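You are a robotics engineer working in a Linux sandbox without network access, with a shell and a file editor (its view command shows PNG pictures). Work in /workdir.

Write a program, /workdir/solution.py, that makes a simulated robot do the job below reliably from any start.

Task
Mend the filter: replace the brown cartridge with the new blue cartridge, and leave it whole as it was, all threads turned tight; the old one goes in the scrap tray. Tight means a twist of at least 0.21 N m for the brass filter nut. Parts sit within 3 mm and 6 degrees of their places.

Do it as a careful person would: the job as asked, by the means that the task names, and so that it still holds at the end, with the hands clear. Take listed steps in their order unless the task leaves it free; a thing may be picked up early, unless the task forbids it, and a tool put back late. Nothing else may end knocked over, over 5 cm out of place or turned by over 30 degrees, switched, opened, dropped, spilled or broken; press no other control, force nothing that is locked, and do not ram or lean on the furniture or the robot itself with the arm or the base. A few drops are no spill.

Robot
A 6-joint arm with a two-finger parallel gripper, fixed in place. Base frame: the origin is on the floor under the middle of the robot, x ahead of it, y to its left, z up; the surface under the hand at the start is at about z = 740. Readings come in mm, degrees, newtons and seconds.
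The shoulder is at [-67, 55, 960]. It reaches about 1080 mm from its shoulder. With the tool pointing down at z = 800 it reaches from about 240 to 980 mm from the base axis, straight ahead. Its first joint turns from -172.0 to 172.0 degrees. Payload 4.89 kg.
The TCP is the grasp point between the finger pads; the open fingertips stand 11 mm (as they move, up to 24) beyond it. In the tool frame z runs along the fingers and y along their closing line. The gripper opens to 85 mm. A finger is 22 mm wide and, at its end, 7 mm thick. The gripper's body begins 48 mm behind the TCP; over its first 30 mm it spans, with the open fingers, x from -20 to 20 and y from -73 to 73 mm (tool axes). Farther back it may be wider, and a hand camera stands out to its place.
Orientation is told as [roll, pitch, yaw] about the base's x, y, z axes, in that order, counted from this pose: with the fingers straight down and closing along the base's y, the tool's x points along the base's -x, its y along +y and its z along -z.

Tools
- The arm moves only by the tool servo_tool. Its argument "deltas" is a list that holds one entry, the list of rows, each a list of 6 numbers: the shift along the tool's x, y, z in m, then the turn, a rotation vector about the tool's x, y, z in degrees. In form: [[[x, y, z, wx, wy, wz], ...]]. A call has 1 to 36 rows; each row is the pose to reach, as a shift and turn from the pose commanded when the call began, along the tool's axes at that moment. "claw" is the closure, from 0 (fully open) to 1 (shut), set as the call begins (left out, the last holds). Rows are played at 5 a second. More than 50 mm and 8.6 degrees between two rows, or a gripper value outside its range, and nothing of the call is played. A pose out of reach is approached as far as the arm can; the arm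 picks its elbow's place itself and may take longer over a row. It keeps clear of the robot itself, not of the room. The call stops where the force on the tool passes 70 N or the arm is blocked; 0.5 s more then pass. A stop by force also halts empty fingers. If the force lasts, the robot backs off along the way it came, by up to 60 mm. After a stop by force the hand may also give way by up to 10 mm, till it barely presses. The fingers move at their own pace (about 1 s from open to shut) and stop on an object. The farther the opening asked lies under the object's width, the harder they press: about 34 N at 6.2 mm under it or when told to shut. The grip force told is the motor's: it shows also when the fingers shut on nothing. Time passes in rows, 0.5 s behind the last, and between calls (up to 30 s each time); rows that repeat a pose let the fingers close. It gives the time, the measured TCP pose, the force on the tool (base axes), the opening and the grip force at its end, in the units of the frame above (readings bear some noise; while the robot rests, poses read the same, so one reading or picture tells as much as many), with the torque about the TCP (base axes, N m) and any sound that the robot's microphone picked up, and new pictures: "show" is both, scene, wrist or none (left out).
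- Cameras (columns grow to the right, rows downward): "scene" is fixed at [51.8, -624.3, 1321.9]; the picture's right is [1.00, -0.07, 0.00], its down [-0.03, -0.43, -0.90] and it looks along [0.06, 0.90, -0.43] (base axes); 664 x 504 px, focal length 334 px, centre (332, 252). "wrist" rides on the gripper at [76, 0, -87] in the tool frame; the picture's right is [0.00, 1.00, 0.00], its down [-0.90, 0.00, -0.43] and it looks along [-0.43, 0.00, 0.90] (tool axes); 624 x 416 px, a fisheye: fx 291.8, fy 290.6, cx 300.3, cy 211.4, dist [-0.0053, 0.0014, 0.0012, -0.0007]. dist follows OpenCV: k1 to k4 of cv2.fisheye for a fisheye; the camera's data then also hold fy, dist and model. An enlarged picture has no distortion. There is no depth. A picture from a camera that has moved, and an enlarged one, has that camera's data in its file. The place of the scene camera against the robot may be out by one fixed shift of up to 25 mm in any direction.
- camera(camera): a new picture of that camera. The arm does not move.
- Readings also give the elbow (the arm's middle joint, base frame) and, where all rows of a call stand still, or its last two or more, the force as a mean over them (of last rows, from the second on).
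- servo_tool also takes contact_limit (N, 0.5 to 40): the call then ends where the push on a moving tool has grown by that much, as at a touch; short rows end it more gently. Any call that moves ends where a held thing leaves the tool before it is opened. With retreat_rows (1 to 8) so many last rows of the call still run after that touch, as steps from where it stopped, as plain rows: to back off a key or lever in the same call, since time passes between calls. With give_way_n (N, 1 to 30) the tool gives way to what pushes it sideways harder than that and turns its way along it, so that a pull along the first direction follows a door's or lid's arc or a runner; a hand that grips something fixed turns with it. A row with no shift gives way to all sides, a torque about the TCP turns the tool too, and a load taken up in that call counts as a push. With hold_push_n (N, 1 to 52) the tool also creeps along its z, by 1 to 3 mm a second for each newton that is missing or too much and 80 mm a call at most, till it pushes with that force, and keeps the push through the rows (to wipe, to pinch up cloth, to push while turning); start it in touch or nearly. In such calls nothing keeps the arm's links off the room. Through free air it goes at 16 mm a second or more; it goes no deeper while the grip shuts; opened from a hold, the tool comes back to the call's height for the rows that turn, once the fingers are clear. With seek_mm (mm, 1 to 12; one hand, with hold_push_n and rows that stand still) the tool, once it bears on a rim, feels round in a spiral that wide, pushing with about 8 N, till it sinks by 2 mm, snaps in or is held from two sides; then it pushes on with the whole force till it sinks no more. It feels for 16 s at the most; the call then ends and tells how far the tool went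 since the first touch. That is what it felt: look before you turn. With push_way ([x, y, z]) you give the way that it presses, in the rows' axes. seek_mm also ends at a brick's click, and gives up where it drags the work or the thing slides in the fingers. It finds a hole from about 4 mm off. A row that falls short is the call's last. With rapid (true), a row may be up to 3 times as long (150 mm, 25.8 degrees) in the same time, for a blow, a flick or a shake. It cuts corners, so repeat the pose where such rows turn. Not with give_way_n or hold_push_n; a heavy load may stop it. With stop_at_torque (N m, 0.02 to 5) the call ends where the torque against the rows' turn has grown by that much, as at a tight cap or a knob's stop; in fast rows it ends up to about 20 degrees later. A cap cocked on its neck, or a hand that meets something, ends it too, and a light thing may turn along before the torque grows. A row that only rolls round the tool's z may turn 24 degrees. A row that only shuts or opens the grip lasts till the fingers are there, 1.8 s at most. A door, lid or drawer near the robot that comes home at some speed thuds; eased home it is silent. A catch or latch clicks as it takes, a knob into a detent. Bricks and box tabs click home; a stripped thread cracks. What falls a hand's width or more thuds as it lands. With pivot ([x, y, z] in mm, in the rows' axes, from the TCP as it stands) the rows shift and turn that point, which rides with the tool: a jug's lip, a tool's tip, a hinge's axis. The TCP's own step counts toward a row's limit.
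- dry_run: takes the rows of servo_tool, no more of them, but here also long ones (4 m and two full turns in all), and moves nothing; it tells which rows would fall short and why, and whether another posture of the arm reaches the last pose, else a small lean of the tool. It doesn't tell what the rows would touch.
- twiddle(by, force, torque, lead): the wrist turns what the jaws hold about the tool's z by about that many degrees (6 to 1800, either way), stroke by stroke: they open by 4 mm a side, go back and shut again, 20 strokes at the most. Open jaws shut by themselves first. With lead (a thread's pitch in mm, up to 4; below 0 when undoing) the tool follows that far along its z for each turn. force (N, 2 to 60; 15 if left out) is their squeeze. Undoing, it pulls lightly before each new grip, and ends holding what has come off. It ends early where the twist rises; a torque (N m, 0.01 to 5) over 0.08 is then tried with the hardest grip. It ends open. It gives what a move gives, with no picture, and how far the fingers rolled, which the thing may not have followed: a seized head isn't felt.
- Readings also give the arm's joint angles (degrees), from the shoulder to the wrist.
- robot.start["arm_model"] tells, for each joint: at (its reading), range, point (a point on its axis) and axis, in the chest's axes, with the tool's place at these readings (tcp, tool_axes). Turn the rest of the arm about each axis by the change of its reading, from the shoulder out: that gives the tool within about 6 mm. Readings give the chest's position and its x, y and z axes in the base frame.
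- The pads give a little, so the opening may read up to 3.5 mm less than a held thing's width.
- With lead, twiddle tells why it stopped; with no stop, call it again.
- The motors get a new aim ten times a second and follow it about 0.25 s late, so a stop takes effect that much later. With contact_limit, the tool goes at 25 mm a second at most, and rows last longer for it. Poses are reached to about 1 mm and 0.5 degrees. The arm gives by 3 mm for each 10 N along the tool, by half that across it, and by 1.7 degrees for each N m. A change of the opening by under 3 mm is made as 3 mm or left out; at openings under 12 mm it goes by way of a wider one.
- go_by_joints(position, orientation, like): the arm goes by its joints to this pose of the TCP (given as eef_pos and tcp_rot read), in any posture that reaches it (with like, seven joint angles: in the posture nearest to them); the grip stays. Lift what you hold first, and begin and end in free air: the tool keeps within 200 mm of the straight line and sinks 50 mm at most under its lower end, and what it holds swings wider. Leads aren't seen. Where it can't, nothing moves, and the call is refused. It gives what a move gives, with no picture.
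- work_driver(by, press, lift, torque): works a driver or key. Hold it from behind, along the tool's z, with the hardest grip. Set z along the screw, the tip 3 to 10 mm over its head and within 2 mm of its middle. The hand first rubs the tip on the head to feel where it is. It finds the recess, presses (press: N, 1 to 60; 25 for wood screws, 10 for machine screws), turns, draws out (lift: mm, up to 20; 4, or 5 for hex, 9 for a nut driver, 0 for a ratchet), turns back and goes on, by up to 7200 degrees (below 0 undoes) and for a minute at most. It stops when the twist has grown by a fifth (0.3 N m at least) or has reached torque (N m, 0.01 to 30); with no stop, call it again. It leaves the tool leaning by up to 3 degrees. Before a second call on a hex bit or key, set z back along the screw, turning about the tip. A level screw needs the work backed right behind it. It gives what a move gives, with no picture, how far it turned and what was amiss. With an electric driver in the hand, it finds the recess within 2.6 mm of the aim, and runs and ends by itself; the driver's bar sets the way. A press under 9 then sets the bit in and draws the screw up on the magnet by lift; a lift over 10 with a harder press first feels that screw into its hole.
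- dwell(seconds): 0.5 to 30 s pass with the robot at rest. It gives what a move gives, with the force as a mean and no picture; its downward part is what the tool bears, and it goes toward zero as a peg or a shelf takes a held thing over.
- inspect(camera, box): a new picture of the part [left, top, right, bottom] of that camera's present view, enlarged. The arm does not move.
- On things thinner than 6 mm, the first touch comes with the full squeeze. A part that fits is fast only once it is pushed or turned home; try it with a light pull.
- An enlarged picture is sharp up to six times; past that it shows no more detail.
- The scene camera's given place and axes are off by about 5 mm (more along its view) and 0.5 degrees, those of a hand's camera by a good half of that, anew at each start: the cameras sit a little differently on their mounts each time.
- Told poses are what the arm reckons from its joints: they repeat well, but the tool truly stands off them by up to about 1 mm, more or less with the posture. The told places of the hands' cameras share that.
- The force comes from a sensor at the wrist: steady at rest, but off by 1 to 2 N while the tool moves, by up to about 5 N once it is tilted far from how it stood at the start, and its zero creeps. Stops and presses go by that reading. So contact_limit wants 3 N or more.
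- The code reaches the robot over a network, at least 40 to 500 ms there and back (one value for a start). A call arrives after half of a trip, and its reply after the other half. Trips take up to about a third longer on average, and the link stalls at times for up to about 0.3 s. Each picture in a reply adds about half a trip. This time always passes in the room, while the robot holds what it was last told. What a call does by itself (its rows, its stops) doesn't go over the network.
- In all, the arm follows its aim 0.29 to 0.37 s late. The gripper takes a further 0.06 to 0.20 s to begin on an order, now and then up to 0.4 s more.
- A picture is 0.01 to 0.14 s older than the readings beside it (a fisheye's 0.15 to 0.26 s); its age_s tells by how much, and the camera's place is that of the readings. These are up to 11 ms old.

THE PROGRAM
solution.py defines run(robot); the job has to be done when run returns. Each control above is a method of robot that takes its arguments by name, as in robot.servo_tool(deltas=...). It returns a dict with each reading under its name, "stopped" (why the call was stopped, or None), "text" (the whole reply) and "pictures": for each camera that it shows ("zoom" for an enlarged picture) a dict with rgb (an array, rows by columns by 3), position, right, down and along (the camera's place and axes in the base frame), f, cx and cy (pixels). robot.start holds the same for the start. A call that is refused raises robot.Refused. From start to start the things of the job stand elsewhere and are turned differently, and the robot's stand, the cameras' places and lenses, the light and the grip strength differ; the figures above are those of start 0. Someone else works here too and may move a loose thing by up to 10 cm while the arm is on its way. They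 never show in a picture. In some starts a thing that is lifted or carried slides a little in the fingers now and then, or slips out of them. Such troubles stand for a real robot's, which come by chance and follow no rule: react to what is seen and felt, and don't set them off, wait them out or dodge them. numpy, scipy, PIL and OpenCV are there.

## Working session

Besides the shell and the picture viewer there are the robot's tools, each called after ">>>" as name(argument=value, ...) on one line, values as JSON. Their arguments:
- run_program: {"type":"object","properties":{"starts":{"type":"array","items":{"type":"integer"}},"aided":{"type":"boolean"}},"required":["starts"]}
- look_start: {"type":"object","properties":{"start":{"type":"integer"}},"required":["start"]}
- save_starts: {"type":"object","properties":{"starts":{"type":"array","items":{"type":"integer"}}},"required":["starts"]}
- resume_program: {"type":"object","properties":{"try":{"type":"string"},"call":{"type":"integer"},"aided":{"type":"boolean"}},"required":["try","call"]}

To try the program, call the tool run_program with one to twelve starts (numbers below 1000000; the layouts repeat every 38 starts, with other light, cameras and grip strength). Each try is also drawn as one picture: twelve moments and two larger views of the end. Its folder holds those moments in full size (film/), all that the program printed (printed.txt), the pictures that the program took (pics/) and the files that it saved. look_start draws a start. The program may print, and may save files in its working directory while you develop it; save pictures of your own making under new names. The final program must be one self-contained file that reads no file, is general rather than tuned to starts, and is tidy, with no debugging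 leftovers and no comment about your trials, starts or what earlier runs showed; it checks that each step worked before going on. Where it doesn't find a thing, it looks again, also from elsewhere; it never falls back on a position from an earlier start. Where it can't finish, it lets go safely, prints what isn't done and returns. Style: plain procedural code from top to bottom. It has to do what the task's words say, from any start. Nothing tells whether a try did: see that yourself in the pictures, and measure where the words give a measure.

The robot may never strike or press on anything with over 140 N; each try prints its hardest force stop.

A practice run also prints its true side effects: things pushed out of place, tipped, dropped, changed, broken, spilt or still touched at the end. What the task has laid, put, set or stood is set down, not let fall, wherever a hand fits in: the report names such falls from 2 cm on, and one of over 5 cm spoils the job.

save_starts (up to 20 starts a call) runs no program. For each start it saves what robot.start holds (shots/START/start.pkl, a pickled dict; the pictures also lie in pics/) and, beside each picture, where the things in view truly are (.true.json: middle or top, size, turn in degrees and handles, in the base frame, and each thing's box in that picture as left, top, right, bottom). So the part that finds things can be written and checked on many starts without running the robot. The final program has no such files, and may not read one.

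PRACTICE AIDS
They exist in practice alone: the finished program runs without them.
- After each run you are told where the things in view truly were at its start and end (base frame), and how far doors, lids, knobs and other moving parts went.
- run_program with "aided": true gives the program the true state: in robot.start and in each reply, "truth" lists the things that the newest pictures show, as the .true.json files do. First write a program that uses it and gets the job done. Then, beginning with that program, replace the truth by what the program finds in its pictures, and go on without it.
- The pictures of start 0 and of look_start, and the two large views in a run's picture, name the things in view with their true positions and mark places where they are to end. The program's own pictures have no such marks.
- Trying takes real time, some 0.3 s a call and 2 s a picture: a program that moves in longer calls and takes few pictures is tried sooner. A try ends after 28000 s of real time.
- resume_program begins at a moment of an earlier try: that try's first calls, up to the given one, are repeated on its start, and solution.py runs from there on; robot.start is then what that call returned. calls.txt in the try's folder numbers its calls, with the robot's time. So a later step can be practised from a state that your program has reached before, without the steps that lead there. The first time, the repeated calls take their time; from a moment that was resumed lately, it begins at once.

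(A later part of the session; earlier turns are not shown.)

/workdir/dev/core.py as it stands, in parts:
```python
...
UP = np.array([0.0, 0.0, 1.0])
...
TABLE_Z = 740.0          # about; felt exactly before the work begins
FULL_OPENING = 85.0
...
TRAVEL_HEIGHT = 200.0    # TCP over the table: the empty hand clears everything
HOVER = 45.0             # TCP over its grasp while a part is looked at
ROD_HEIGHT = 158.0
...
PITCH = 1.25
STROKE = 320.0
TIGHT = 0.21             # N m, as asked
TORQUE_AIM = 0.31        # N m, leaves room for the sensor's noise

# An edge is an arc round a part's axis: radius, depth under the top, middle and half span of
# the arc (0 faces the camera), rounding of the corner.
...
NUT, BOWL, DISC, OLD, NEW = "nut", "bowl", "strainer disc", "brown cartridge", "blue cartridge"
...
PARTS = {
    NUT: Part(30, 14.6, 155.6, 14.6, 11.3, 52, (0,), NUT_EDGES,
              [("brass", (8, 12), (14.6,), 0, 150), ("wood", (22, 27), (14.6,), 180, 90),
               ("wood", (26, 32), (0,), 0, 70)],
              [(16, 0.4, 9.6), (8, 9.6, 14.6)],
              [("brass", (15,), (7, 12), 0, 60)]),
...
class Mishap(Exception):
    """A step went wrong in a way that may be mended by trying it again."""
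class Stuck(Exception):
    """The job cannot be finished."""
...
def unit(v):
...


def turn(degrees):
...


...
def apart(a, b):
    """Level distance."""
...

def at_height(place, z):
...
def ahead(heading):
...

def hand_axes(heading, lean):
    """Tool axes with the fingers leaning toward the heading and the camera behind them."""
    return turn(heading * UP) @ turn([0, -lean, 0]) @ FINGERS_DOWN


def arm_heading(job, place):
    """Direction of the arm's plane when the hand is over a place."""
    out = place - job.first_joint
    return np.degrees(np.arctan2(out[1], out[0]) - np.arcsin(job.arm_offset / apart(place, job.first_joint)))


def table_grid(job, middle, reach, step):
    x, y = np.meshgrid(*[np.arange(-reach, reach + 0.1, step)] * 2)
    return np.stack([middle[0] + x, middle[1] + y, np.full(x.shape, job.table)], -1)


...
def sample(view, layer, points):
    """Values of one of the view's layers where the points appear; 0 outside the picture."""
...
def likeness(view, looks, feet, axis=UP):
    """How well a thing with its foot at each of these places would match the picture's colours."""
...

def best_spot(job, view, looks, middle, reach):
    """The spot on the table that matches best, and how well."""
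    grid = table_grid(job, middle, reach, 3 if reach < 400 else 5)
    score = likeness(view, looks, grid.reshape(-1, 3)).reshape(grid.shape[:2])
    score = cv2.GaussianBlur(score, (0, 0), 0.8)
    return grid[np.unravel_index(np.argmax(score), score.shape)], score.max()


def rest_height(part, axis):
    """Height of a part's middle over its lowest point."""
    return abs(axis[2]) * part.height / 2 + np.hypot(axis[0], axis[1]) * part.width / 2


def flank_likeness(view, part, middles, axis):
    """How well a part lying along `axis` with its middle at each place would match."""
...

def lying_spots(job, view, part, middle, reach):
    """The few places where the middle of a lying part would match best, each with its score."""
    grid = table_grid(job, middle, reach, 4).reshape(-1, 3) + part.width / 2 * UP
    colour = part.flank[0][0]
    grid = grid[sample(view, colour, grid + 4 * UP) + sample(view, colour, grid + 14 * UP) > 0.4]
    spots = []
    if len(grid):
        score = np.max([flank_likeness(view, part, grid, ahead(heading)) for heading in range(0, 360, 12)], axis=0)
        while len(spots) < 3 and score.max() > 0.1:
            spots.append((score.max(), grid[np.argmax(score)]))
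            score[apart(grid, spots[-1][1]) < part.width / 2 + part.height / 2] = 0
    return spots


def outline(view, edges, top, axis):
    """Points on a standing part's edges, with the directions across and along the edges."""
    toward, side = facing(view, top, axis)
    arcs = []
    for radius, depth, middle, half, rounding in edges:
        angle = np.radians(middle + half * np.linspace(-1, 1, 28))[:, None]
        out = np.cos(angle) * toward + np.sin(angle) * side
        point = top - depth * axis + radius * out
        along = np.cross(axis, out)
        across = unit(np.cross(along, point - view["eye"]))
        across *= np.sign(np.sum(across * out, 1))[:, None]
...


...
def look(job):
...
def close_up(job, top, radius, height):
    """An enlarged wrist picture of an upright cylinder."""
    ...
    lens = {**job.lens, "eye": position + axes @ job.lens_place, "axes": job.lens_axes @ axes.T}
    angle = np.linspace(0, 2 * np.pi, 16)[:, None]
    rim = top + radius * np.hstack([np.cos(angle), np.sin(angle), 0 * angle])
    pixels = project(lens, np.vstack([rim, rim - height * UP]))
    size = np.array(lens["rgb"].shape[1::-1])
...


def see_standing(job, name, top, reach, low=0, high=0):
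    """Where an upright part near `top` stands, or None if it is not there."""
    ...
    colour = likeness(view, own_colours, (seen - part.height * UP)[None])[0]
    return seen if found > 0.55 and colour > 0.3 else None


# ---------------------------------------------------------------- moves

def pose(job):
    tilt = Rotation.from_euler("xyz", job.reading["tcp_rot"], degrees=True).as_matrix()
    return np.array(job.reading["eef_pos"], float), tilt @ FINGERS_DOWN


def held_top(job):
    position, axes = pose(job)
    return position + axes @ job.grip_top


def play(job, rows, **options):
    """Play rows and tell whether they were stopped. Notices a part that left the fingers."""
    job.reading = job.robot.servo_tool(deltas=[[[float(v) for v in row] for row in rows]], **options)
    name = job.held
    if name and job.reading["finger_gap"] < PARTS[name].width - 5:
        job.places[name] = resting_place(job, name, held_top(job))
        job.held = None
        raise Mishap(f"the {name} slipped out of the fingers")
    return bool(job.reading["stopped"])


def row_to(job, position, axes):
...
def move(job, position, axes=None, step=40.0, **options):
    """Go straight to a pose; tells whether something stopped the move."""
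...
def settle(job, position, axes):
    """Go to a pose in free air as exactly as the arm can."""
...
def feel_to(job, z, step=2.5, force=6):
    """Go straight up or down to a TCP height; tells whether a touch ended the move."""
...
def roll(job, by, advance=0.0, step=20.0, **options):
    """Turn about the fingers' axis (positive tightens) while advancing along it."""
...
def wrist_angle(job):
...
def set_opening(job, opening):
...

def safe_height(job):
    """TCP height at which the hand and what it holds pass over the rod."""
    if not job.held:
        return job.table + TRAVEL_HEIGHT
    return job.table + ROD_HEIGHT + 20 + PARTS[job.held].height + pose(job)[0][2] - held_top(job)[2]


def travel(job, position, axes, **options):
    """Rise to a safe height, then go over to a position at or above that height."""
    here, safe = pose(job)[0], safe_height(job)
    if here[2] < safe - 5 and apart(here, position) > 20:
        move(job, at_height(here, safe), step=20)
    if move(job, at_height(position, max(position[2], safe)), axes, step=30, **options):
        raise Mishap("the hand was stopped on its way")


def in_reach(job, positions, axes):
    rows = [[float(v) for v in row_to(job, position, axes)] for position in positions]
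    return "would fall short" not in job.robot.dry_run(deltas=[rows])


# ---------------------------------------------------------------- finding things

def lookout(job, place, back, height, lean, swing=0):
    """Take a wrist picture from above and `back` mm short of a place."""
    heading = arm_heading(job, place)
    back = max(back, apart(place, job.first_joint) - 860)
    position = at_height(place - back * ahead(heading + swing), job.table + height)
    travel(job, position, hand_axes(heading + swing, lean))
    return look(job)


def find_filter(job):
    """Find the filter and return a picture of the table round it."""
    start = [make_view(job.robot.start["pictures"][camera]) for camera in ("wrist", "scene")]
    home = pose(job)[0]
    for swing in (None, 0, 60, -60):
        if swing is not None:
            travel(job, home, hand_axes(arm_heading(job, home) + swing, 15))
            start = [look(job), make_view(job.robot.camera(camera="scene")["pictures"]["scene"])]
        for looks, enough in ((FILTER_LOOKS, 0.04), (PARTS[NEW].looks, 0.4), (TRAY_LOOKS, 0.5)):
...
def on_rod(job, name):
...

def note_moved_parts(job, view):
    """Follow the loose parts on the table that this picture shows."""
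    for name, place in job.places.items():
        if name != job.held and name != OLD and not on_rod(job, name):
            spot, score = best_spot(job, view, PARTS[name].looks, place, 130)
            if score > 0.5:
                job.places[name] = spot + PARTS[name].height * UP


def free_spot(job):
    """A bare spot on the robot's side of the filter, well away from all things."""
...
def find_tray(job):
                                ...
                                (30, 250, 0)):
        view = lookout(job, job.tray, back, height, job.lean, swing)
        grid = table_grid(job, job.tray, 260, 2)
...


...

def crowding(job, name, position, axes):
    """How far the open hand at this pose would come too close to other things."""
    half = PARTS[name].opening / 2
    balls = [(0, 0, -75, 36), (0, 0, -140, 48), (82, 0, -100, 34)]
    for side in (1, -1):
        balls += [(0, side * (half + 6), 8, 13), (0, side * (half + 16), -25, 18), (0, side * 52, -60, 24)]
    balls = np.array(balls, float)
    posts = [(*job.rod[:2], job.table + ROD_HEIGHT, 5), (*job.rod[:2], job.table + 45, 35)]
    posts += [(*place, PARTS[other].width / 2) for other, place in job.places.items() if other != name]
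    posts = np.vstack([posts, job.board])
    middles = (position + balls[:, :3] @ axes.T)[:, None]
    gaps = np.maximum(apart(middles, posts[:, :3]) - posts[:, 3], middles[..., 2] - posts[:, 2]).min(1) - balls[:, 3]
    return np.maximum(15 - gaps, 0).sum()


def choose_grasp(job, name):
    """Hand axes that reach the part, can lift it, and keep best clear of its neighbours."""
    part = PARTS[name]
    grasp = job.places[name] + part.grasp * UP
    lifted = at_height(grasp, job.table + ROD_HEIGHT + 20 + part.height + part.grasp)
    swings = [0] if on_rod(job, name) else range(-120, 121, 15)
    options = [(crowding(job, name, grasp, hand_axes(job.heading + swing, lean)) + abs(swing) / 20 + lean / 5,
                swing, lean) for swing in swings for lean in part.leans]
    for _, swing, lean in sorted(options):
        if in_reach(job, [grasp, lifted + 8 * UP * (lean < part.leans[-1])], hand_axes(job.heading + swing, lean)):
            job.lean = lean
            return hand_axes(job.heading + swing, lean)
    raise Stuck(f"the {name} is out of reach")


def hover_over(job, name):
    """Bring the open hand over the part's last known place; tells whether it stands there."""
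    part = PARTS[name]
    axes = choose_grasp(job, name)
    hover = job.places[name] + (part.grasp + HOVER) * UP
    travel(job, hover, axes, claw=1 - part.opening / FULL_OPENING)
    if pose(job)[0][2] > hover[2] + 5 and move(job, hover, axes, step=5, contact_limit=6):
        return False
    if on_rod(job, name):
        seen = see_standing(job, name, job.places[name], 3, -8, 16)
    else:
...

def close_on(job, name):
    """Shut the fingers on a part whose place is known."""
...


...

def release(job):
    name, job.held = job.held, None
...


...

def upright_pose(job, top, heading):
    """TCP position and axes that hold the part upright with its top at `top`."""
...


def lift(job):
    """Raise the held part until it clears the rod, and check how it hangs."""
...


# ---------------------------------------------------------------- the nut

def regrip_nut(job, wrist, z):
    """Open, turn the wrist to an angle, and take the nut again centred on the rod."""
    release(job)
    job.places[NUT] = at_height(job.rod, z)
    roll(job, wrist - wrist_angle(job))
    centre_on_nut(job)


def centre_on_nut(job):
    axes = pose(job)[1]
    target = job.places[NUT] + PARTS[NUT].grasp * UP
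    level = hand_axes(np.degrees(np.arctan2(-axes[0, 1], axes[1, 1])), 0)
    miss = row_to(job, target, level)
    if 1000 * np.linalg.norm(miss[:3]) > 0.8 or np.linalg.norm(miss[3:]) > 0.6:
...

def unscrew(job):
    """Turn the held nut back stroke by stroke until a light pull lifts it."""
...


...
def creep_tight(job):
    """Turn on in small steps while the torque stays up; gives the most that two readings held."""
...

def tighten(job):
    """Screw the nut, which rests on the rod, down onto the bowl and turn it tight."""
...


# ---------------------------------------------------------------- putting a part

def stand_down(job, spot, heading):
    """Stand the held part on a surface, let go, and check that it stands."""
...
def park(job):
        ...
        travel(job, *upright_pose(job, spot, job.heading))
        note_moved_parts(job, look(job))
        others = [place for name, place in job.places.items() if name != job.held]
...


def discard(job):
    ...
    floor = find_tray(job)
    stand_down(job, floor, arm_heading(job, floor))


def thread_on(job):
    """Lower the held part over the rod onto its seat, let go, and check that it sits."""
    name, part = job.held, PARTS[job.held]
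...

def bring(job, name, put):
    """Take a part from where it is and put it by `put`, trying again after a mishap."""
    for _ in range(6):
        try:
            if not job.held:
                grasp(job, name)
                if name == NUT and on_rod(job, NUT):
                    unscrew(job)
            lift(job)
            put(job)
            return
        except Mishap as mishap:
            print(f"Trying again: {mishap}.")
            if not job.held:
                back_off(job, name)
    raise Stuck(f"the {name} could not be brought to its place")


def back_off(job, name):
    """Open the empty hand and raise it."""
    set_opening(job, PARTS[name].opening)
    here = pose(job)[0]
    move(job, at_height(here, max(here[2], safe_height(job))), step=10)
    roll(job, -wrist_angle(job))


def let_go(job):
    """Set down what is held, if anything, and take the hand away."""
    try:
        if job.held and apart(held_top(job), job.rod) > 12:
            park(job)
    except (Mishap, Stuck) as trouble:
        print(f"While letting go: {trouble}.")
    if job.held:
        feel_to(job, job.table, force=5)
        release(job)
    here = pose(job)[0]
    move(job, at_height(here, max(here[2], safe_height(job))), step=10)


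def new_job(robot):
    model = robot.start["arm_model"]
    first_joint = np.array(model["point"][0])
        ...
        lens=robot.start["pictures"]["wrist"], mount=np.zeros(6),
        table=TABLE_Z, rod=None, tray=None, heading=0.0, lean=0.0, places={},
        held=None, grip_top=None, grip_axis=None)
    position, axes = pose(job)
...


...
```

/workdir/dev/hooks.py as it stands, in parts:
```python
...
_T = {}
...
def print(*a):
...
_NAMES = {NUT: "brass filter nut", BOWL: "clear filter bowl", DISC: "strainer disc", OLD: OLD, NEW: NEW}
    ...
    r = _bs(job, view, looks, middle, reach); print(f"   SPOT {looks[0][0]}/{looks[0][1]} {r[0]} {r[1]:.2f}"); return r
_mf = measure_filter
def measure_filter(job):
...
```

```bash
cd /workdir && grep -h "FIT see_held\|FIT fit_part<see_held" runs/012*/printed.txt runs/013*/log.txt 2>/dev/null | python3 -c "
import sys,re
for l in sys.stdin:
    d=[float(x) for x in re.search(r' d \[(.*?)\]',l).group(1).split()]; sw=float(re.search(r'swing (\S+)',l).group(1)); f=float(re.search(r'found (\S+)',l).group(1))
    if max(map(abs,d))>1.3 or sw>1.3 or f<0.85: print(l.strip()[:170])
"; python3 - <<'E'
s=open('/workdir/dev/core.py').read()
def rep(a,b):
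    global s
    assert s.count(a)==1,(a,s.count(a))
    s=s.replace(a,b)
def sub(start,end,new):
    global s
    a=s.index(start); b=s.index(end,a); s=s[:a]+new+s[b:]

rep('''TORQUE_AIM = 0.31        # N m, leaves room for the sensor's noise
''','''TORQUE_AIM = 0.31        # N m, leaves room for the sensor's noise
TIPPING_LEAN = -60       # a fallen part is taken at this lean and put down at 90 more
''')
rep('''def hand_axes(heading, lean):''','''def wrapped(angle):
    return (angle + 180) % 360 - 180


def heading_of(direction):
    return np.degrees(np.arctan2(direction[1], direction[0]))


def hand_heading(axes):
    return heading_of(axes[:, 1]) - 90


def hand_axes(heading, lean):''')
rep('''    out = place - job.first_joint
    return np.degrees(np.arctan2(out[1], out[0]) - np.arcsin(job.arm_offset / apart(place, job.first_joint)))
''','''    out = max(apart(place, job.first_joint), 2 * job.arm_offset)
    return heading_of(place - job.first_joint) - np.degrees(np.arcsin(job.arm_offset / out))
''')

sub('def best_spot(','def rest_height(','''def peaks(spots, score, spacing):
    """The three best spots that lie apart, each with its score."""
    found = []
    for _ in range(3):
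        best = np.argmax(score)
        found.append((spots[best], score[best]))
        score = np.where(apart(spots, spots[best]) < spacing, 0, score)
    return found


def standing_spots(job, view, looks, middle, reach):
    """The spots on the table where a standing thing would match best."""
    grid = table_grid(job, middle, reach, 3 if reach < 400 else 5)
    score = likeness(view, looks, grid.reshape(-1, 3)).reshape(grid.shape[:2])
    return peaks(grid.reshape(-1, 3), cv2.GaussianBlur(score, (0, 0), 0.8).ravel(), 45)


def best_spot(job, view, looks, middle, reach):
    return standing_spots(job, view, looks, middle, reach)[0]


''')
sub('def lying_spots(','def outline(','''def lying_spots(job, view, part, middle, reach):
    """The places where the middle of a lying part would match best."""
    grid = table_grid(job, middle, reach, 4).reshape(-1, 3) + part.width / 2 * UP
    colour = part.flank[0][0]
    grid = grid[sample(view, colour, grid + 4 * UP) + sample(view, colour, grid + 14 * UP) > 0.4]
    if len(grid) == 0:
        return []
    score = np.max([flank_likeness(view, part, grid, ahead(heading)) for heading in range(0, 360, 12)], axis=0)
    return peaks(grid, score, (part.width + part.height) / 2)


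''')
rep('''    return seen if found > 0.55 and colour > 0.3 else None
''','''    return seen if found > 0.55 and colour > 0.3 else None


def see_lying(job, name, middle):
    """Middle and axis of a part that lies near `middle`, or None if it is not there."""
    part = PARTS[name]
    size = np.hypot(part.width, part.height) / 2
    view = close_up(job, middle + 0.6 * size * UP, size + 15, 1.2 * size)
    top, axis, found = fit_fallen(view, part, middle)
    seen = top - part.height / 2 * axis
    if found < 0.58 or flank_likeness(view, part, seen[None], axis)[0] < 0.15:
        return None
    too_high = seen[2] - job.table - part.width / 2
    if abs(axis[2]) < 0.1 and too_high < 5:
        ray = view["eye"] - seen
        return seen - ray * too_high / ray[2], ahead(heading_of(axis))
    return seen, axis


def shows_underside(job, top):
    """Whether a standing part is upside down: only undersides have a chamfer round the bore."""
    view = close_up(job, top, 22, 0)
    inner, outer = (sample(view, "smooth", circle(top, radius)).mean(1) + 5 for radius in (5.3, 6.4))
    return np.mean(abs(np.log(inner / outer))) > 0.06
''')
rep('''    angle = np.linspace(0, 2 * np.pi, 16)[:, None]
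    rim = top + radius * np.hstack([np.cos(angle), np.sin(angle), 0 * angle])
''','''    rim = circle(top, radius)
''')
rep('''def table_grid(''','''def circle(middle, radius):
    return middle + radius * np.array([ahead(heading) for heading in range(0, 360, 10)])


def table_grid(''')

sub('def safe_height(','# ---------------------------------------------------------------- finding things','''def safe_height(job):
    """TCP height at which the hand and what it holds pass over the rod."""
    hang = np.linalg.norm(job.grip_top - PARTS[job.held].height * job.grip_axis) if job.held else 0
    return job.table + max(TRAVEL_HEIGHT, ROD_HEIGHT + 20 + hang)


def board_height(job, start, end):
    """Height of the instruction board where the way between two places comes near it."""
    near = apart(job.board[:, None, :3], np.linspace(start, end, 20)).min(1) < 70
    return job.board[near, 2].max(initial=job.table)


def unwinding(job, position, axes):
    """Hand axes to pass through if the short way to a pose would turn the wrist past its stop."""
    wrist = wrapped(arm_heading(job, position) - hand_heading(axes))
    return [hand_axes(arm_heading(job, pose(job)[0]), 0)] * int(abs(wrist - wrist_angle(job)) > 140)


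def travel(job, position, axes, **options):
    """Rise to a safe height, then go over to a position at or above that height."""
    here = pose(job)[0]
    safe = safe_height(job) + max(board_height(job, here, position) - job.table - ROD_HEIGHT, 0)
    if here[2] < safe - 5 and apart(here, position) > 20:
        move(job, at_height(here, safe), step=20)
    for between in unwinding(job, position, axes):
        move(job, pose(job)[0], between)
    if move(job, at_height(position, max(position[2], safe)), axes, step=20 if job.held else 30, **options):
        raise Mishap("the hand was stopped on its way")


def in_reach(job, poses):
    """Whether the arm can go through these poses."""
    poses = [(pose(job)[0], between) for between in unwinding(job, *poses[0])] + poses
    rows = [[float(v) for v in row_to(job, *stop)] for stop in poses]
    return "would fall short" not in job.robot.dry_run(deltas=[rows])


def easiest(job, options, failure):
    """Of options given as (cost, poses), the poses of the cheapest that the arm can reach."""
    for _, poses in sorted(options, key=lambda option: option[0]):
        if in_reach(job, poses):
            return poses
    raise Stuck(failure)


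''')
rep('''    position = at_height(place - back * ahead(heading + swing), job.table + height)
''','''    back = min(back, apart(place, job.first_joint) - 350)
    position = at_height(place - back * ahead(heading + swing), job.table + height)
''')
rep('''        table=TABLE_Z, rod=None, tray=None, heading=0.0, lean=0.0, places={},
''','''        table=TABLE_Z, rod=None, tray=None, board=np.zeros((0, 4)), heading=0.0, places={},
''')
rep('lookout(job, job.tray, back, height, job.lean, swing)','lookout(job, job.tray, back, height, upright_lean(job), swing)')

sub('def crowding(','def close_on(','''def crowding(job, name, position, axes):
    """How far the open hand and the wrist at this pose would come too close to other things."""
    half = PARTS[name].opening / 2
    balls = [(0, 0, -245, 60), (0, 0, -195, 48), (0, 0, -140, 48), (0, 0, -75, 36), (82, 0, -100, 34)]
    for side in (1, -1):
        balls += [(0, side * (half + 6), 8, 13), (0, side * (half + 16), -25, 18), (0, side * 52, -60, 24)]
    balls = np.array(balls, float)
    balls[:, :3] = position + balls[:, :3] @ axes.T
    left = ahead(arm_heading(job, balls[0, :3]) + 90)
    joint = balls[0, :3] + 100 * unit(np.cross(left, axes[:, 2]))
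    balls = np.vstack([balls, [*joint, 60], [*(joint - 125 * left), 60]])
    posts = [(*job.rod[:2], job.table + ROD_HEIGHT, 5), (*job.rod[:2], job.table + 45, 35)]
    posts += [(*place, PARTS[other].width / 2) for other, place in job.places.items() if other != name]
    posts = np.vstack([posts, job.board])
    gaps = np.maximum(apart(balls[:, None], posts) - posts[:, 3], balls[:, 2:3] - posts[:, 2]).min(1)
    return np.maximum(15 + balls[:, 3] - gaps, 0).sum()


def choose_grasp(job, name):
    """Hand axes that reach a standing part, can lift it, and keep best clear of its neighbours."""
    part = PARTS[name]
    grasp = job.places[name] + part.grasp * UP
    lifted = at_height(grasp, job.table + ROD_HEIGHT + 20 + part.height + part.grasp)
    options = []
    for swing in [0] if on_rod(job, name) else range(-120, 121, 15):
        for lean in part.leans:
            axes = hand_axes(arm_heading(job, grasp) + swing, lean)
            cost = crowding(job, name, grasp, axes) + abs(swing) / 20 + lean / 5
            options.append((cost, [(grasp, axes), (lifted + 8 * UP * (lean < part.leans[-1]), axes)]))
            options.append((cost + 100, [(grasp, axes), (grasp + 60 * UP, axes)]))
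    return easiest(job, options, f"the {name} is out of reach")[0][1]


def hover_over(job, name):
    """Bring the open hand over the part's last known place; tells whether it stands there."""
    part = PARTS[name]
    job.grasp_axes = choose_grasp(job, name)
    hover = job.places[name] + (part.grasp + HOVER) * UP
    travel(job, hover, job.grasp_axes, claw=1 - part.opening / FULL_OPENING)
    if pose(job)[0][2] > hover[2] + 5 and move(job, hover, job.grasp_axes, step=5, contact_limit=6):
        return False
    for search in ((3, -8, 16), (9, 0, 42)) if on_rod(job, name) else ((12, -1, 8),):
        seen = see_standing(job, name, job.places[name], *search)
        if seen is not None:
            job.places[name] = seen
            return True
    return False


def check_guess(job, name, spot, standing):
    """Go and see whether the part is at a spot; gives its middle and axis, or None."""
    part = PARTS[name]
    if not standing:
        lookout(job, spot, -10, 200, 0)
        return see_lying(job, name, spot)
    job.places[name] = spot + part.height * UP
    if not hover_over(job, name):
        return None
    top = job.places[name]
    if name in (OLD, BOWL) or on_rod(job, name) or not shows_underside(job, top):
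        return top - part.height / 2 * UP, UP
    return at_height(top, job.table + part.height / 2), -UP


def search(job, name):
    """Look for a loose part, from ever more sides; gives its middle and axis."""
    part, last = PARTS[name], job.places[name]
    left = ahead(arm_heading(job, last) + 90)
    tried = []
    for place, back, height, swing, reach in (
            (last, 30, 230, 0, 130), (last, 70, 330, 0, 300), (last, 130, 330, 50, 300), (last, 130, 330, -50, 300),
            (job.rod, -40, 300, 0, 200), (last + 300 * left, 100, 380, 0, 390), (last - 300 * left, 100, 380, 0, 390),
            (last, 300, 380, 0, 500), (last, 0, 330, 90, 300), (last, 0, 330, -90, 300)):
        view = lookout(job, place, back, height, 15, swing)
        note_moved_parts(job, view, name)
        guesses = [(score + 0.2, spot, True) for spot, score in standing_spots(job, view, part.looks, place, reach)]
        guesses += [(score, spot, False) for spot, score in lying_spots(job, view, part, place, reach)]
        for score, spot, standing in sorted(guesses, key=lambda guess: -guess[0]):
            taken = [place for other, place in job.places.items() if other != name]
            failed = [place for place, stood in tried if stood == standing]
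            if (score < 0.35 or any(apart(spot, place) < 25 for place in taken)
                    or sum(apart(spot, place) < 20 for place in failed) > 1
                    or apart(spot, job.first_joint) > 1080 or board_height(job, spot, spot) > job.table + 220):
                continue
            try:
                found = check_guess(job, name, spot, standing)
            except Stuck:
                found = None
            if found:
                return found
            tried.append((spot, standing))
    raise Stuck(f"the {name} was not found within reach")


def locate(job, name):
    """Find a part, stand it up if it has fallen over, and leave the hand hovering over it."""
    if on_rod(job, name) and hover_over(job, name):
        return
    for _ in range(8):
        middle, axis = search(job, name)
        if axis[2] > 0.99:
            return
        job.places[name] = middle + rest_height(PARTS[name], axis) * UP
        print(f"The {name} has fallen over.")
        take_fallen(job, name, middle, axis)
        put_fallen(job)
    raise Stuck(f"the {name} could not be stood up")


''')
rep('''def note_moved_parts(job, view):
    """Follow the loose parts on the table that this picture shows."""
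    for name, place in job.places.items():
        if name != job.held and name != OLD and not on_rod(job, name):
            spot, score = best_spot(job, view, PARTS[name].looks, place, 130)
            if score > 0.5:
''','''def note_moved_parts(job, view, busy):
    """Follow the parts that this picture shows standing on the table, except the one in work."""
    for name, place in job.places.items():
        if name not in (busy, OLD) and not on_rod(job, name):
            spot, score = best_spot(job, view, PARTS[name].looks, place, 110)
            if score > 0.7:
''')
rep('note_moved_parts(job, look(job))','note_moved_parts(job, look(job), job.held)')
sub('def close_on(','def release(','''def close_on(job, name, top, axis=UP):
    """Shut the fingers on a part whose pose is known."""
    part = PARTS[name]
    set_opening(job, part.width - 12)
    if not -3.5 < job.reading["finger_gap"] - part.width < 4.5:
        raise Mishap(f"the fingers missed the {name}")
    position, axes = pose(job)
    job.held = name
    job.grip_top = axes.T @ (top - position) * [1, 0, 1]
    job.grip_axis = axes.T @ axis


def grasp(job, name):
    """Find a part, lower the hand round it and take hold."""
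    part = PARTS[name]
    locate(job, name)
    top, seated = job.places[name], on_rod(job, name)
    if apart(top, job.rod) < 2.5:
        top = at_height(job.rod, top[2])
    nominal = job.table + (part.seat if seated else part.height)
    if abs(top[2] - nominal) < 2.5:
        top = at_height(top, nominal)
    target = top + part.grasp * UP
    settle(job, target + 32 * UP, job.grasp_axes)
    move(job, target, job.grasp_axes, step=3, contact_limit=5)
    if pose(job)[0][2] > target[2] + 4:
        raise Mishap(f"the fingers met something over the {name}")
    job.places[name] = top
    if not seated:
        seen = see_standing(job, name, top, 6)
        if seen is None or apart(seen, top) > 4:
            raise Mishap(f"the {name} has been moved")
    close_on(job, name, top)


''')
sub('def upright_pose(','def lift(','''def upright_lean(job):
    """The hand's lean at which the held part hangs upright."""
    return np.degrees(np.arctan2(-job.grip_axis[0], -job.grip_axis[2]))


def upright_pose(job, top, heading):
    """TCP position and axes that hold the part upright with its top at `top`."""
    axes = hand_axes(heading, upright_lean(job))
    return top - axes @ job.grip_top, axes


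''')
rep('''# ---------------------------------------------------------------- the nut
''','''# ---------------------------------------------------------------- fallen parts

def fallen_grasp(part, middle, axis, heading, lean):
    """The pose for taking a fallen part, with the fingertips just clear of the table."""
    tips = 24 * np.cos(np.radians(lean)) + 11 * abs(np.sin(np.radians(lean))) + 1.5
    rest = rest_height(part, axis)
    up = max(rest - 25, tips - rest)
    if lean == TIPPING_LEAN:
        out = max(rest_height(part, turn(90 * ahead(heading + 90)) @ axis) - 18, 13)
    else:
        out = -min(up, 18) * np.tan(np.radians(lean))
    return middle + up * UP + out * ahead(heading), hand_axes(heading, lean)


def may_tip(job, middle, axis, heading):
    """Whether the hand can take a fallen part at this heading so as to tip it toward upright."""
    roomy = np.any((apart(job.bare_spots, middle) < 6) & (job.bare_room > 65))
    return (roomy and abs(wrapped(heading - arm_heading(job, middle))) < 105
            and (axis @ ahead(heading) > 0.99 or axis[2] < -0.99))


def take_fallen(job, name, middle, axis):
    """Take a fallen part: so that it can be tipped, if there is room for that, or else from above."""
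    part = PARTS[name]
    outward = arm_heading(job, middle)
    swings = np.arange(-90, 91, 15) if axis[2] < -0.99 else wrapped(heading_of(axis) - outward + np.array([0, 180]))
    options = []
    for swing in swings[abs(swings) < 165]:
        for lean in [0, 15, -15, 30, -30] + [TIPPING_LEAN] * int(may_tip(job, middle, axis, outward + swing)):
            position, axes = fallen_grasp(part, middle, axis, outward + swing, lean)
            cost = crowding(job, name, position, axes) + abs(swing) / 40
            cost += 0 if lean == TIPPING_LEAN else 12 + abs(lean) / 5
            options.append((cost, [(position + 70 * UP, axes), (position, axes)]))
    (above, axes), (target, _) = easiest(job, options, f"the fallen {name} is out of reach")
    for opening in (part.opening, part.width + 10, part.width + 4):
        if apart(pose(job)[0], above) > 20:
            travel(job, above, axes, claw=1 - opening / FULL_OPENING)
        if move(job, above, axes, step=5, contact_limit=6):
            raise Mishap(f"the hand met something over the {name}")
        set_opening(job, opening)
        settle(job, target + 45 * UP, axes)
        move(job, target, axes, step=2.5, contact_limit=5)
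        if pose(job)[0][2] < target[2] + 8:
            break
    close_on(job, name, middle + part.height / 2 * axis, axis)


def put_fallen(job):
    """Put the held fallen part on a free spot: standing if the hand can lean that far, or else
    lying so that it can be tipped up next."""
    name, part = job.held, PARTS[job.held]
    lean = (upright_lean(job) + 45) % 90 - 45
    grip_middle = job.grip_top - part.height / 2 * job.grip_axis
    spot = free_spot(job)
    options = []
    for swing in range(-160, 161, 20):
        heading = arm_heading(job, spot) + swing
        axes = hand_axes(heading, lean)
        axis = axes @ job.grip_axis
        middle = spot + rest_height(part, axis) * UP
        poses = [(middle - axes @ grip_middle, axes)]
        cost = abs(swing) / 40
        if axis[2] < 0.9:
            next_heading = heading if axis[2] < -0.9 else heading_of(axis)
            if abs(wrapped(next_heading - arm_heading(job, spot))) > 85:
                continue
            if abs(wrapped(next_heading - heading)) > 90:
                poses.append((poses[0][0] + 100 * UP, hand_axes(arm_heading(job, spot), 0)))
            poses.append(fallen_grasp(part, middle, axis, next_heading, TIPPING_LEAN))
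        options.append((cost + sum(crowding(job, name, *stop) for stop in poses), poses))
    clear = np.hypot(part.width, part.height) / 2 + 25
    move(job, pose(job)[0] + clear * UP, step=8)
    target, axes = easiest(job, options, f"there is no room to stand the {name} up")[0]
    if apart(pose(job)[0], target) > 60 or unwinding(job, target, axes):
        travel(job, target, axes)
    move(job, target + clear * UP, axes, step=15)
    if not move(job, target + 12 * UP, axes, step=5, contact_limit=6):
        feel_to(job, target[2] - 12, step=1.5, force=4)
    release(job)
    job.places[name] = spot + part.height * UP
    move(job, pose(job)[0] + (part.height + 20) * UP, step=8)


# ---------------------------------------------------------------- the nut
''')
sub('def regrip_nut(','def unscrew(','''def regrip_nut(job, wrist, z):
    """Open, turn the wrist to an angle, and take the nut again centred on the rod."""
    release(job)
    top = job.places[NUT] = at_height(job.rod, z)
    roll(job, wrist - wrist_angle(job))
    target, level = top + PARTS[NUT].grasp * UP, hand_axes(hand_heading(pose(job)[1]), 0)
    miss = row_to(job, target, level)
    if 1000 * np.linalg.norm(miss[:3]) > 0.8 or np.linalg.norm(miss[3:]) > 0.6:
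        move(job, target, level)
    close_on(job, NUT, top)


''')
sub('def tighten(','# ---------------------------------------------------------------- putting a part','''def run_down(job, seat):
    """Turn the held nut on, stroke by stroke, until it bears; gives the torque reached."""
    for _ in range(16):
        regrip_nut(job, -STROKE / 2, max(held_top(job)[2], seat))
        while wrist_angle(job) < STROKE / 2 - 10:
            by = STROKE / 2 - wrist_angle(job)
            room = max(held_top(job)[2] - seat + 0.5, 0)
            if not roll(job, by, min(PITCH * by / 360, room), step=20 if room > 2.5 else 10, stop_at_torque=0.14):
                break
            torque = creep_tight(job)
            if torque > 0.17:
                return torque
    raise Mishap("the nut does not come down")


def tighten(job):
    """Screw the nut, which rests on the rod, down onto the bowl and turn it tight."""
    seat = job.table + PARTS[NUT].seat
    grasp(job, NUT)
    torque = run_down(job, seat)
    if held_top(job)[2] > seat + 1.5:
        unscrew(job)
        raise Mishap("the nut binds before it is down")
    for _ in range(4):
        if torque >= TORQUE_AIM:
            break
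        # The fingers slide off the corners of the knurled rim; a little further on they hold.
        regrip_nut(job, (wrist_angle(job) + 10) % 90, seat)
        torque = max(torque, creep_tight(job))
    release(job)
    if torque < TIGHT + 0.03:
        raise Mishap("the nut does not come tight")
    return torque


''')
rep('''    stand_down(job, floor, arm_heading(job, floor))
''','''    stand_down(job, floor, arm_heading(job, floor))
    foot = job.places[OLD] - PARTS[OLD].height * UP
    if likeness(look(job), [("red", (30, 38, 46), (0,), 0, 100)], foot[None])[0] < 0.5:
        raise Mishap("the brown cartridge stands beside the tray")
''')
sub('def bring(','def back_off(','''def bring(job, name, put):
    """Take a part from where it is and put it by `put`, trying again after a mishap."""
    failed_in_hand = 0
    for _ in range(10):
        try:
            if job.held and failed_in_hand > 1:
                failed_in_hand = 0
                lift(job)
                set_aside(job)
            if not job.held:
                grasp(job, name)
                if name == NUT and on_rod(job, NUT):
                    unscrew(job)
            lift(job)
            put(job)
            return
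        except Mishap as mishap:
            print(f"Trying again: {mishap}.")
            failed_in_hand += bool(job.held)
            if not job.held:
                back_off(job, name)
    if name != OLD or job.held or apart(job.places[OLD], job.tray) > 60:
        raise Stuck(f"the {name} could not be brought to its place")


def set_aside(job):
    """Lower the held part onto a free spot till it touches, and let go."""
    travel(job, *upright_pose(job, free_spot(job), job.heading))
    feel_to(job, job.table + 15, force=4)
    name = job.held
    release(job)
    back_off(job, name)


''')
rep('''    move(job, at_height(here, max(here[2], safe_height(job))), step=10)
    roll(job, -wrist_angle(job))
''','''    move(job, at_height(here, max(here[2], safe_height(job))), step=10)
''')
sub('def let_go(','def new_job(','''def let_go(job):
    """Set down what is held, if anything, and take the hand away."""
    try:
        if job.held and not (apart(held_top(job), job.rod) < 12 and pose(job)[0][2] < safe_height(job) - 20):
            set_aside(job)
        if job.held:
            feel_to(job, job.table + 15, force=5)
    except (Mishap, job.robot.Refused) as trouble:
        print(f"While letting go: {trouble}.")
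    if job.held:
        release(job)
    here = pose(job)[0]
    move(job, at_height(here, max(here[2], safe_height(job)) + 40), step=10)


''')
rep("held=None, grip_top=None, grip_axis=None)","grasp_axes=None, held=None, grip_top=None, grip_axis=None)")
open('/workdir/dev/core.py','w').write(s)

h=open('/workdir/dev/hooks.py').read()
h=h.replace('''_mf = measure_filter''','''_ls = lying_spots
def lying_spots(job, view, part, middle, reach):
    r = _ls(job, view, part, middle, reach); print("   LYING", [(s.round().tolist(), round(float(c), 2)) for s, c in r]); return r
_cg = check_guess
def check_guess(job, name, spot, standing):
    print("   GUESS", name, spot, "standing" if standing else "lying"); r = _cg(job, name, spot, standing); t = _T.get(_NAMES[name], {})
    print("   GUESSED", r, "true", t.get("centre"), t.get("tilt"), t.get("yaw")); return r
_ff = fit_fallen
def fit_fallen(view, part, middle):
    r = _ff(view, part, middle); print(f"   FALLEN mid {r[0] - part.height / 2 * r[1]} axis {r[1]} found {r[2]:.2f}"); return r
_su = shows_underside
def shows_underside(job, top):
    view = close_up(job, top, 22, 0)
    inner, outer = (sample(view, "smooth", circle(top, radius)).mean(1) + 5 for radius in (5.3, 6.4))
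    v = np.mean(abs(np.log(inner / outer))); print(f"   UNDER {v:.3f}"); return v > 0.06
_mf = measure_filter''')
open('/workdir/dev/hooks.py','w').write(h)
E
cat > dev/inject.py <<'E'

_lift0 = lift
_INJ = {"rng": None, "done": set(), "n": 0}
def lift(job):
    _lift0(job)
    if _INJ["rng"] is None:
        _INJ["rng"] = np.random.default_rng(int(abs(job.robot.start["eef_pos"][0] * 10 + job.rod[1] * 100)))
    rng, name = _INJ["rng"], job.held
    key = (name, bool(apart(held_top(job), job.rod) < 12))
    if key in _INJ["done"]: return
    _INJ["done"].add(key)
    if _INJ["n"] >= 3 or rng.random() > (0.6 if name in (OLD, NEW) else 0.3): return
    _INJ["n"] += 1
    spot = free_spot(job) + np.r_[rng.uniform(-40, 40, 2), 0]
    travel(job, *upright_pose(job, spot, job.heading))
    lean = rng.uniform(60, 85) if name in (NUT, DISC) else upright_lean(job) + rng.uniform(25, 38)
    heading = job.heading + rng.uniform(-90, 90)
    move(job, at_height(spot, job.table + 200), hand_axes(heading, 0))
    move(job, at_height(spot, job.table + (150 if name in (NUT, DISC) else 115)), hand_axes(heading, lean))
    release(job)
    move(job, at_height(spot, job.table + 230)); move(job, pose(job)[0], hand_axes(job.heading, 15))
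    job.places[name] = at_height(spot, job.table + PARTS[name].height)
    raise Mishap(f"INJECTED drop of {name}")
E
python3 -m pyflakes dev/core.py; cat dev/core.py dev/hooks.py dev/inject.py > solution.py; python3 -c "import runpy; runpy.run_path('solution.py')"; wc -l dev/core.py
```

```text
FIT fit_part<see_held<lift<bring top [662.54 661.62 933.2 ] d [ 1.36 -0.16  0.8 ] swing 0.23 found 1.00 cpu 0.0 true brass fil [662.0, 661.0, 927.0] tilt 0
FIT fit_part<see_held<lift<bring top [661.69 590.03 932.6 ] d [-0.21 -0.27  1.  ] swing 1.50 found 0.99 cpu 0.0 true brass fil [661.0, 590.0, 926.0] tilt 0
1264 dev/core.py
python3.13: No module named pyflakes
```

>>> run_program(starts=[16,17,18,19,20,22,23,24], aided=true)

```text
start 16: the program ran to its end; ended at 612 s after 336 calls; force stops 0; side effects: none; picture: runs/014_start16/film.png
truly, at the start (base frame, mm): blue cartridge middle [153.0, 834.0, 777.0], turned 59.0 degrees; strainer disc middle [0.0, 785.0, 867.0], turned 0.0 degrees; clear filter bowl middle [0.0, 785.0, 828.0], turned 0.0 degrees; brass filter nut middle [0.0, 785.0, 888.0], turned 0.0 degrees; brown cartridge middle [0.0, 785.0, 822.0], turned 0.0 degrees; scrap top [199.0, 649.0, 744.0], turned 135.0 degrees
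truly, at the end (base frame, mm): blue cartridge middle [153.0, 834.0, 777.0], turned 59.0 degrees; strainer disc middle [105.0, 524.0, 748.0], turned 53.0 degrees; brass filter nut middle [-40.0, 620.0, 747.0], turned -80.0 degrees; brown cartridge middle [0.0, 785.0, 822.0], turned 0.0 degrees; scrap top [199.0, 649.0, 744.0], turned 135.0 degrees; scrap tray middle [199.0, 649.0, 752.0], turned 135.0 degrees
Trying again: the bowl slipped out of the fingers.
Trying again: INJECTED drop of strainer disc.
Stopped: the brown cartridge was not found within reach. Not done: put the brown cartridge in the scrap tray; fit the blue cartridge; refit the strainer disc; refit the bowl; screw the nut tight.

start 17: the program ran to its end; ended at 505 s after 264 calls; force stops 0; side effects: none; picture: runs/014_start17/film.png
truly, at the start (base frame, mm): blue cartridge middle [693.0, -53.0, 777.0], turned -89.0 degrees; strainer disc middle [785.0, 50.0, 867.0], turned -90.0 degrees; clear filter bowl middle [785.0, 50.0, 828.0], turned -90.0 degrees; brass filter nut middle [785.0, 50.0, 888.0], turned -90.0 degrees; brown cartridge middle [785.0, 50.0, 822.0], turned -90.0 degrees; scrap top [785.0, -300.0, 744.0], turned -90.0 degrees
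truly, at the end (base frame, mm): blue cartridge middle [693.0, -53.0, 777.0], turned -89.0 degrees; strainer disc middle [659.0, 310.0, 748.0], turned -90.0 degrees; clear filter bowl middle [530.0, 0.0, 792.0], turned -90.0 degrees; brass filter nut middle [640.0, 140.0, 747.0], turned -168.0 degrees; brown cartridge middle [785.0, 50.0, 822.0], turned -90.0 degrees; scrap top [785.0, -300.0, 744.0], turned -90.0 degrees; scrap tray middle [785.0, -300.0, 752.0], turned -90.0 degrees
Stopped: the brown cartridge was not found within reach. Not done: put the brown cartridge in the scrap tray; fit the blue cartridge; refit the strainer disc; refit the bowl; screw the nut tight.

start 18: the program ran to its end; ended at 876 s after 511 calls; force stops 0; side effects: none; picture: runs/014_start18/film.png
truly, at the start (base frame, mm): blue cartridge middle [600.0, 412.0, 777.0], turned 75.0 degrees; strainer disc middle [555.0, 555.0, 867.0], turned -45.0 degrees; clear filter bowl middle [555.0, 555.0, 828.0], turned -45.0 degrees; brass filter nut middle [555.0, 555.0, 888.0], turned -45.0 degrees; brown cartridge middle [555.0, 555.0, 822.0], turned -45.0 degrees; scrap top [803.0, 308.0, 744.0], turned -45.0 degrees
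truly, at the end (base frame, mm): blue cartridge middle [600.0, 412.0, 777.0], turned 75.0 degrees; strainer disc middle [521.0, 260.0, 748.0], turned -45.0 degrees; clear filter bowl middle [426.0, 403.0, 792.0], turned -45.0 degrees; brass filter nut middle [385.0, 570.0, 747.0], turned -154.0 degrees; brown cartridge middle [555.0, 555.0, 822.0], turned -45.0 degrees; scrap top [803.0, 308.0, 744.0], turned -45.0 degrees; leaflet middle [712.0, 724.0, 873.0], turned -24.0 degrees
Trying again: the nut slipped out of the fingers.
Trying again: INJECTED drop of nut.
The nut has fallen over.
The nut has fallen over.
Trying again: the nut slipped out of the fingers.
The nut has fallen over.
The nut has fallen over.
Stopped: the brown cartridge was not found within reach. Not done: put the brown cartridge in the scrap tray; fit the blue cartridge; refit the strainer disc; refit the bowl; screw the nut tight.

start 19: the program ran to its end; ended at 803 s after 393 calls; force stops 0; side effects: none; picture: runs/014_start19/film.png
truly, at the start (base frame, mm): blue cartridge middle [589.0, 346.0, 777.0], turned 28.0 degrees; clear filter bowl middle [484.0, 626.0, 828.0], turned -45.0 degrees; brown cartridge middle [484.0, 626.0, 822.0], turned -45.0 degrees; scrap top [732.0, 378.0, 744.0], turned -45.0 degrees
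truly, at the end (base frame, mm): blue cartridge middle [589.0, 346.0, 777.0], turned 28.0 degrees; strainer disc middle [205.0, 685.0, 748.0], turned -45.0 degrees; clear filter bowl middle [456.0, 450.0, 792.0], turned -15.0 degrees; brown cartridge middle [484.0, 626.0, 822.0], turned -45.0 degrees; scrap top [732.0, 378.0, 744.0], turned -45.0 degrees; leaflet middle [576.0, 820.0, 873.0], turned -40.0 degrees
Trying again: INJECTED drop of bowl.
The bowl has fallen over.
The bowl has fallen over.
Trying again: INJECTED drop of bowl.
The bowl has fallen over.
Stopped: the brown cartridge was not found within reach. Not done: put the brown cartridge in the scrap tray; fit the blue cartridge; refit the strainer disc; refit the bowl; screw the nut tight.

start 20: the program ran to its end; ended at 667 s after 285 calls; force stops 0; side effects: none; picture: runs/014_start20/film.png
truly, at the start (base frame, mm): blue cartridge middle [656.0, -52.0, 777.0], turned 132.0 degrees; strainer disc middle [735.0, 150.0, 867.0], turned -90.0 degrees; clear filter bowl middle [735.0, 150.0, 828.0], turned -90.0 degrees; brass filter nut middle [735.0, 150.0, 888.0], turned -90.0 degrees; brown cartridge middle [735.0, 150.0, 822.0], turned -90.0 degrees; scrap top [735.0, -200.0, 744.0], turned -90.0 degrees
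truly, at the end (base frame, mm): blue cartridge middle [656.0, -52.0, 777.0], turned 132.0 degrees; strainer disc middle [555.0, 405.0, 748.0], turned -90.0 degrees; clear filter bowl middle [536.0, 74.0, 792.0], turned -89.0 degrees; brass filter nut middle [590.0, 240.0, 747.0], turned -170.0 degrees; brown cartridge middle [735.0, 151.0, 822.0], turned -90.0 degrees; scrap top [735.0, -200.0, 744.0], turned -90.0 degrees; leaflet middle [996.0, 319.0, 873.0], turned -70.0 degrees
Stopped: the brown cartridge was not found within reach. Not done: put the brown cartridge in the scrap tray; fit the blue cartridge; refit the strainer disc; refit the bowl; screw the nut tight.

start 22: the program ran to its end; ended at 586 s after 287 calls; force stops 0; side effects: none; picture: runs/014_start22/film.png
truly, at the start (base frame, mm): blue cartridge middle [492.0, 502.0, 777.0], turned 85.0 degrees; strainer disc middle [590.0, 590.0, 867.0], turned -45.0 degrees; clear filter bowl middle [590.0, 590.0, 828.0], turned -45.0 degrees; brass filter nut middle [590.0, 590.0, 888.0], turned -45.0 degrees; brown cartridge middle [590.0, 590.0, 822.0], turned -45.0 degrees; scrap top [838.0, 343.0, 744.0], turned -45.0 degrees
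truly, at the end (base frame, mm): blue cartridge middle [492.0, 502.0, 777.0], turned 85.0 degrees; strainer disc middle [490.0, 329.0, 748.0], turned -39.0 degrees; clear filter bowl middle [410.0, 655.0, 792.0], turned -45.0 degrees; brass filter nut middle [640.0, 425.0, 747.0], turned -124.0 degrees; brown cartridge middle [591.0, 590.0, 822.0], turned -45.0 degrees; scrap top [838.0, 343.0, 744.0], turned -45.0 degrees; leaflet middle [742.0, 721.0, 873.0], turned -41.0 degrees
Trying again: INJECTED drop of strainer disc.
Stopped: the brown cartridge was not found within reach. Not done: put the brown cartridge in the scrap tray; fit the blue cartridge; refit the strainer disc; refit the bowl; screw the nut tight.

start 23: the program ran to its end; ended at 406 s after 249 calls; force stops 2, the hardest at 340 N; side effects: none; picture: runs/014_start23/film.png
truly, at the start (base frame, mm): blue cartridge middle [610.0, 609.0, 777.0], turned -177.0 degrees; strainer disc middle [484.0, 696.0, 867.0], turned -45.0 degrees; clear filter bowl middle [484.0, 696.0, 828.0], turned -45.0 degrees; brass filter nut middle [484.0, 696.0, 888.0], turned -45.0 degrees; brown cartridge middle [484.0, 696.0, 822.0], turned -45.0 degrees; scrap top [732.0, 449.0, 744.0], turned -45.0 degrees
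truly, at the end (base frame, mm): strainer disc middle [512.0, 497.0, 748.0], turned -92.0 degrees; brown cartridge middle [484.0, 696.0, 822.0], turned -45.0 degrees; scrap top [732.0, 449.0, 744.0], turned -45.0 degrees; scrap tray middle [732.0, 449.0, 752.0], turned -45.0 degrees; leaflet middle [622.0, 884.0, 873.0], turned -55.0 degrees
Trying again: INJECTED drop of strainer disc.
Trying again: the hand was stopped on its way.
Trying again: the hand was stopped on its way.
Trying again: the hand was stopped on its way.
Trying again: the hand was stopped on its way.
Trying again: the hand was stopped on its way.
Trying again: the hand was stopped on its way.
Trying again: the hand was stopped on its way.
Trying again: the hand was stopped on its way.
Trying again: the hand was stopped on its way.
Stopped: the strainer disc could not be brought to its place. Not done: take off the strainer disc; put the brown cartridge in the scrap tray; fit the blue cartridge; refit the strainer disc; refit the bowl; screw the nut tight.

start 24: the program ran to its end; ended at 566 s after 274 calls; force stops 0; side effects: none; picture: runs/014_start24/film.png
truly, at the start (base frame, mm): blue cartridge middle [670.0, 0.0, 777.0], turned 92.0 degrees; clear filter bowl middle [785.0, 50.0, 828.0], turned -90.0 degrees; brass filter nut middle [785.0, 50.0, 888.0], turned -90.0 degrees; brown cartridge middle [785.0, 50.0, 822.0], turned -90.0 degrees; scrap top [785.0, -300.0, 744.0], turned -90.0 degrees
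truly, at the end (base frame, mm): blue cartridge middle [670.0, 0.0, 777.0], turned 92.0 degrees; strainer disc middle [520.0, -105.0, 748.0], turned -90.0 degrees; clear filter bowl middle [675.0, -175.0, 792.0], turned -91.0 degrees; brass filter nut middle [661.0, 170.0, 747.0], turned -172.0 degrees; brown cartridge middle [786.0, 50.0, 822.0], turned -90.0 degrees; leaflet middle [1016.0, 34.0, 873.0], turned -80.0 degrees
Stopped: the brown cartridge was not found within reach. Not done: put the brown cartridge in the scrap tray; fit the blue cartridge; refit the strainer disc; refit the bowl; screw the nut tight.
```

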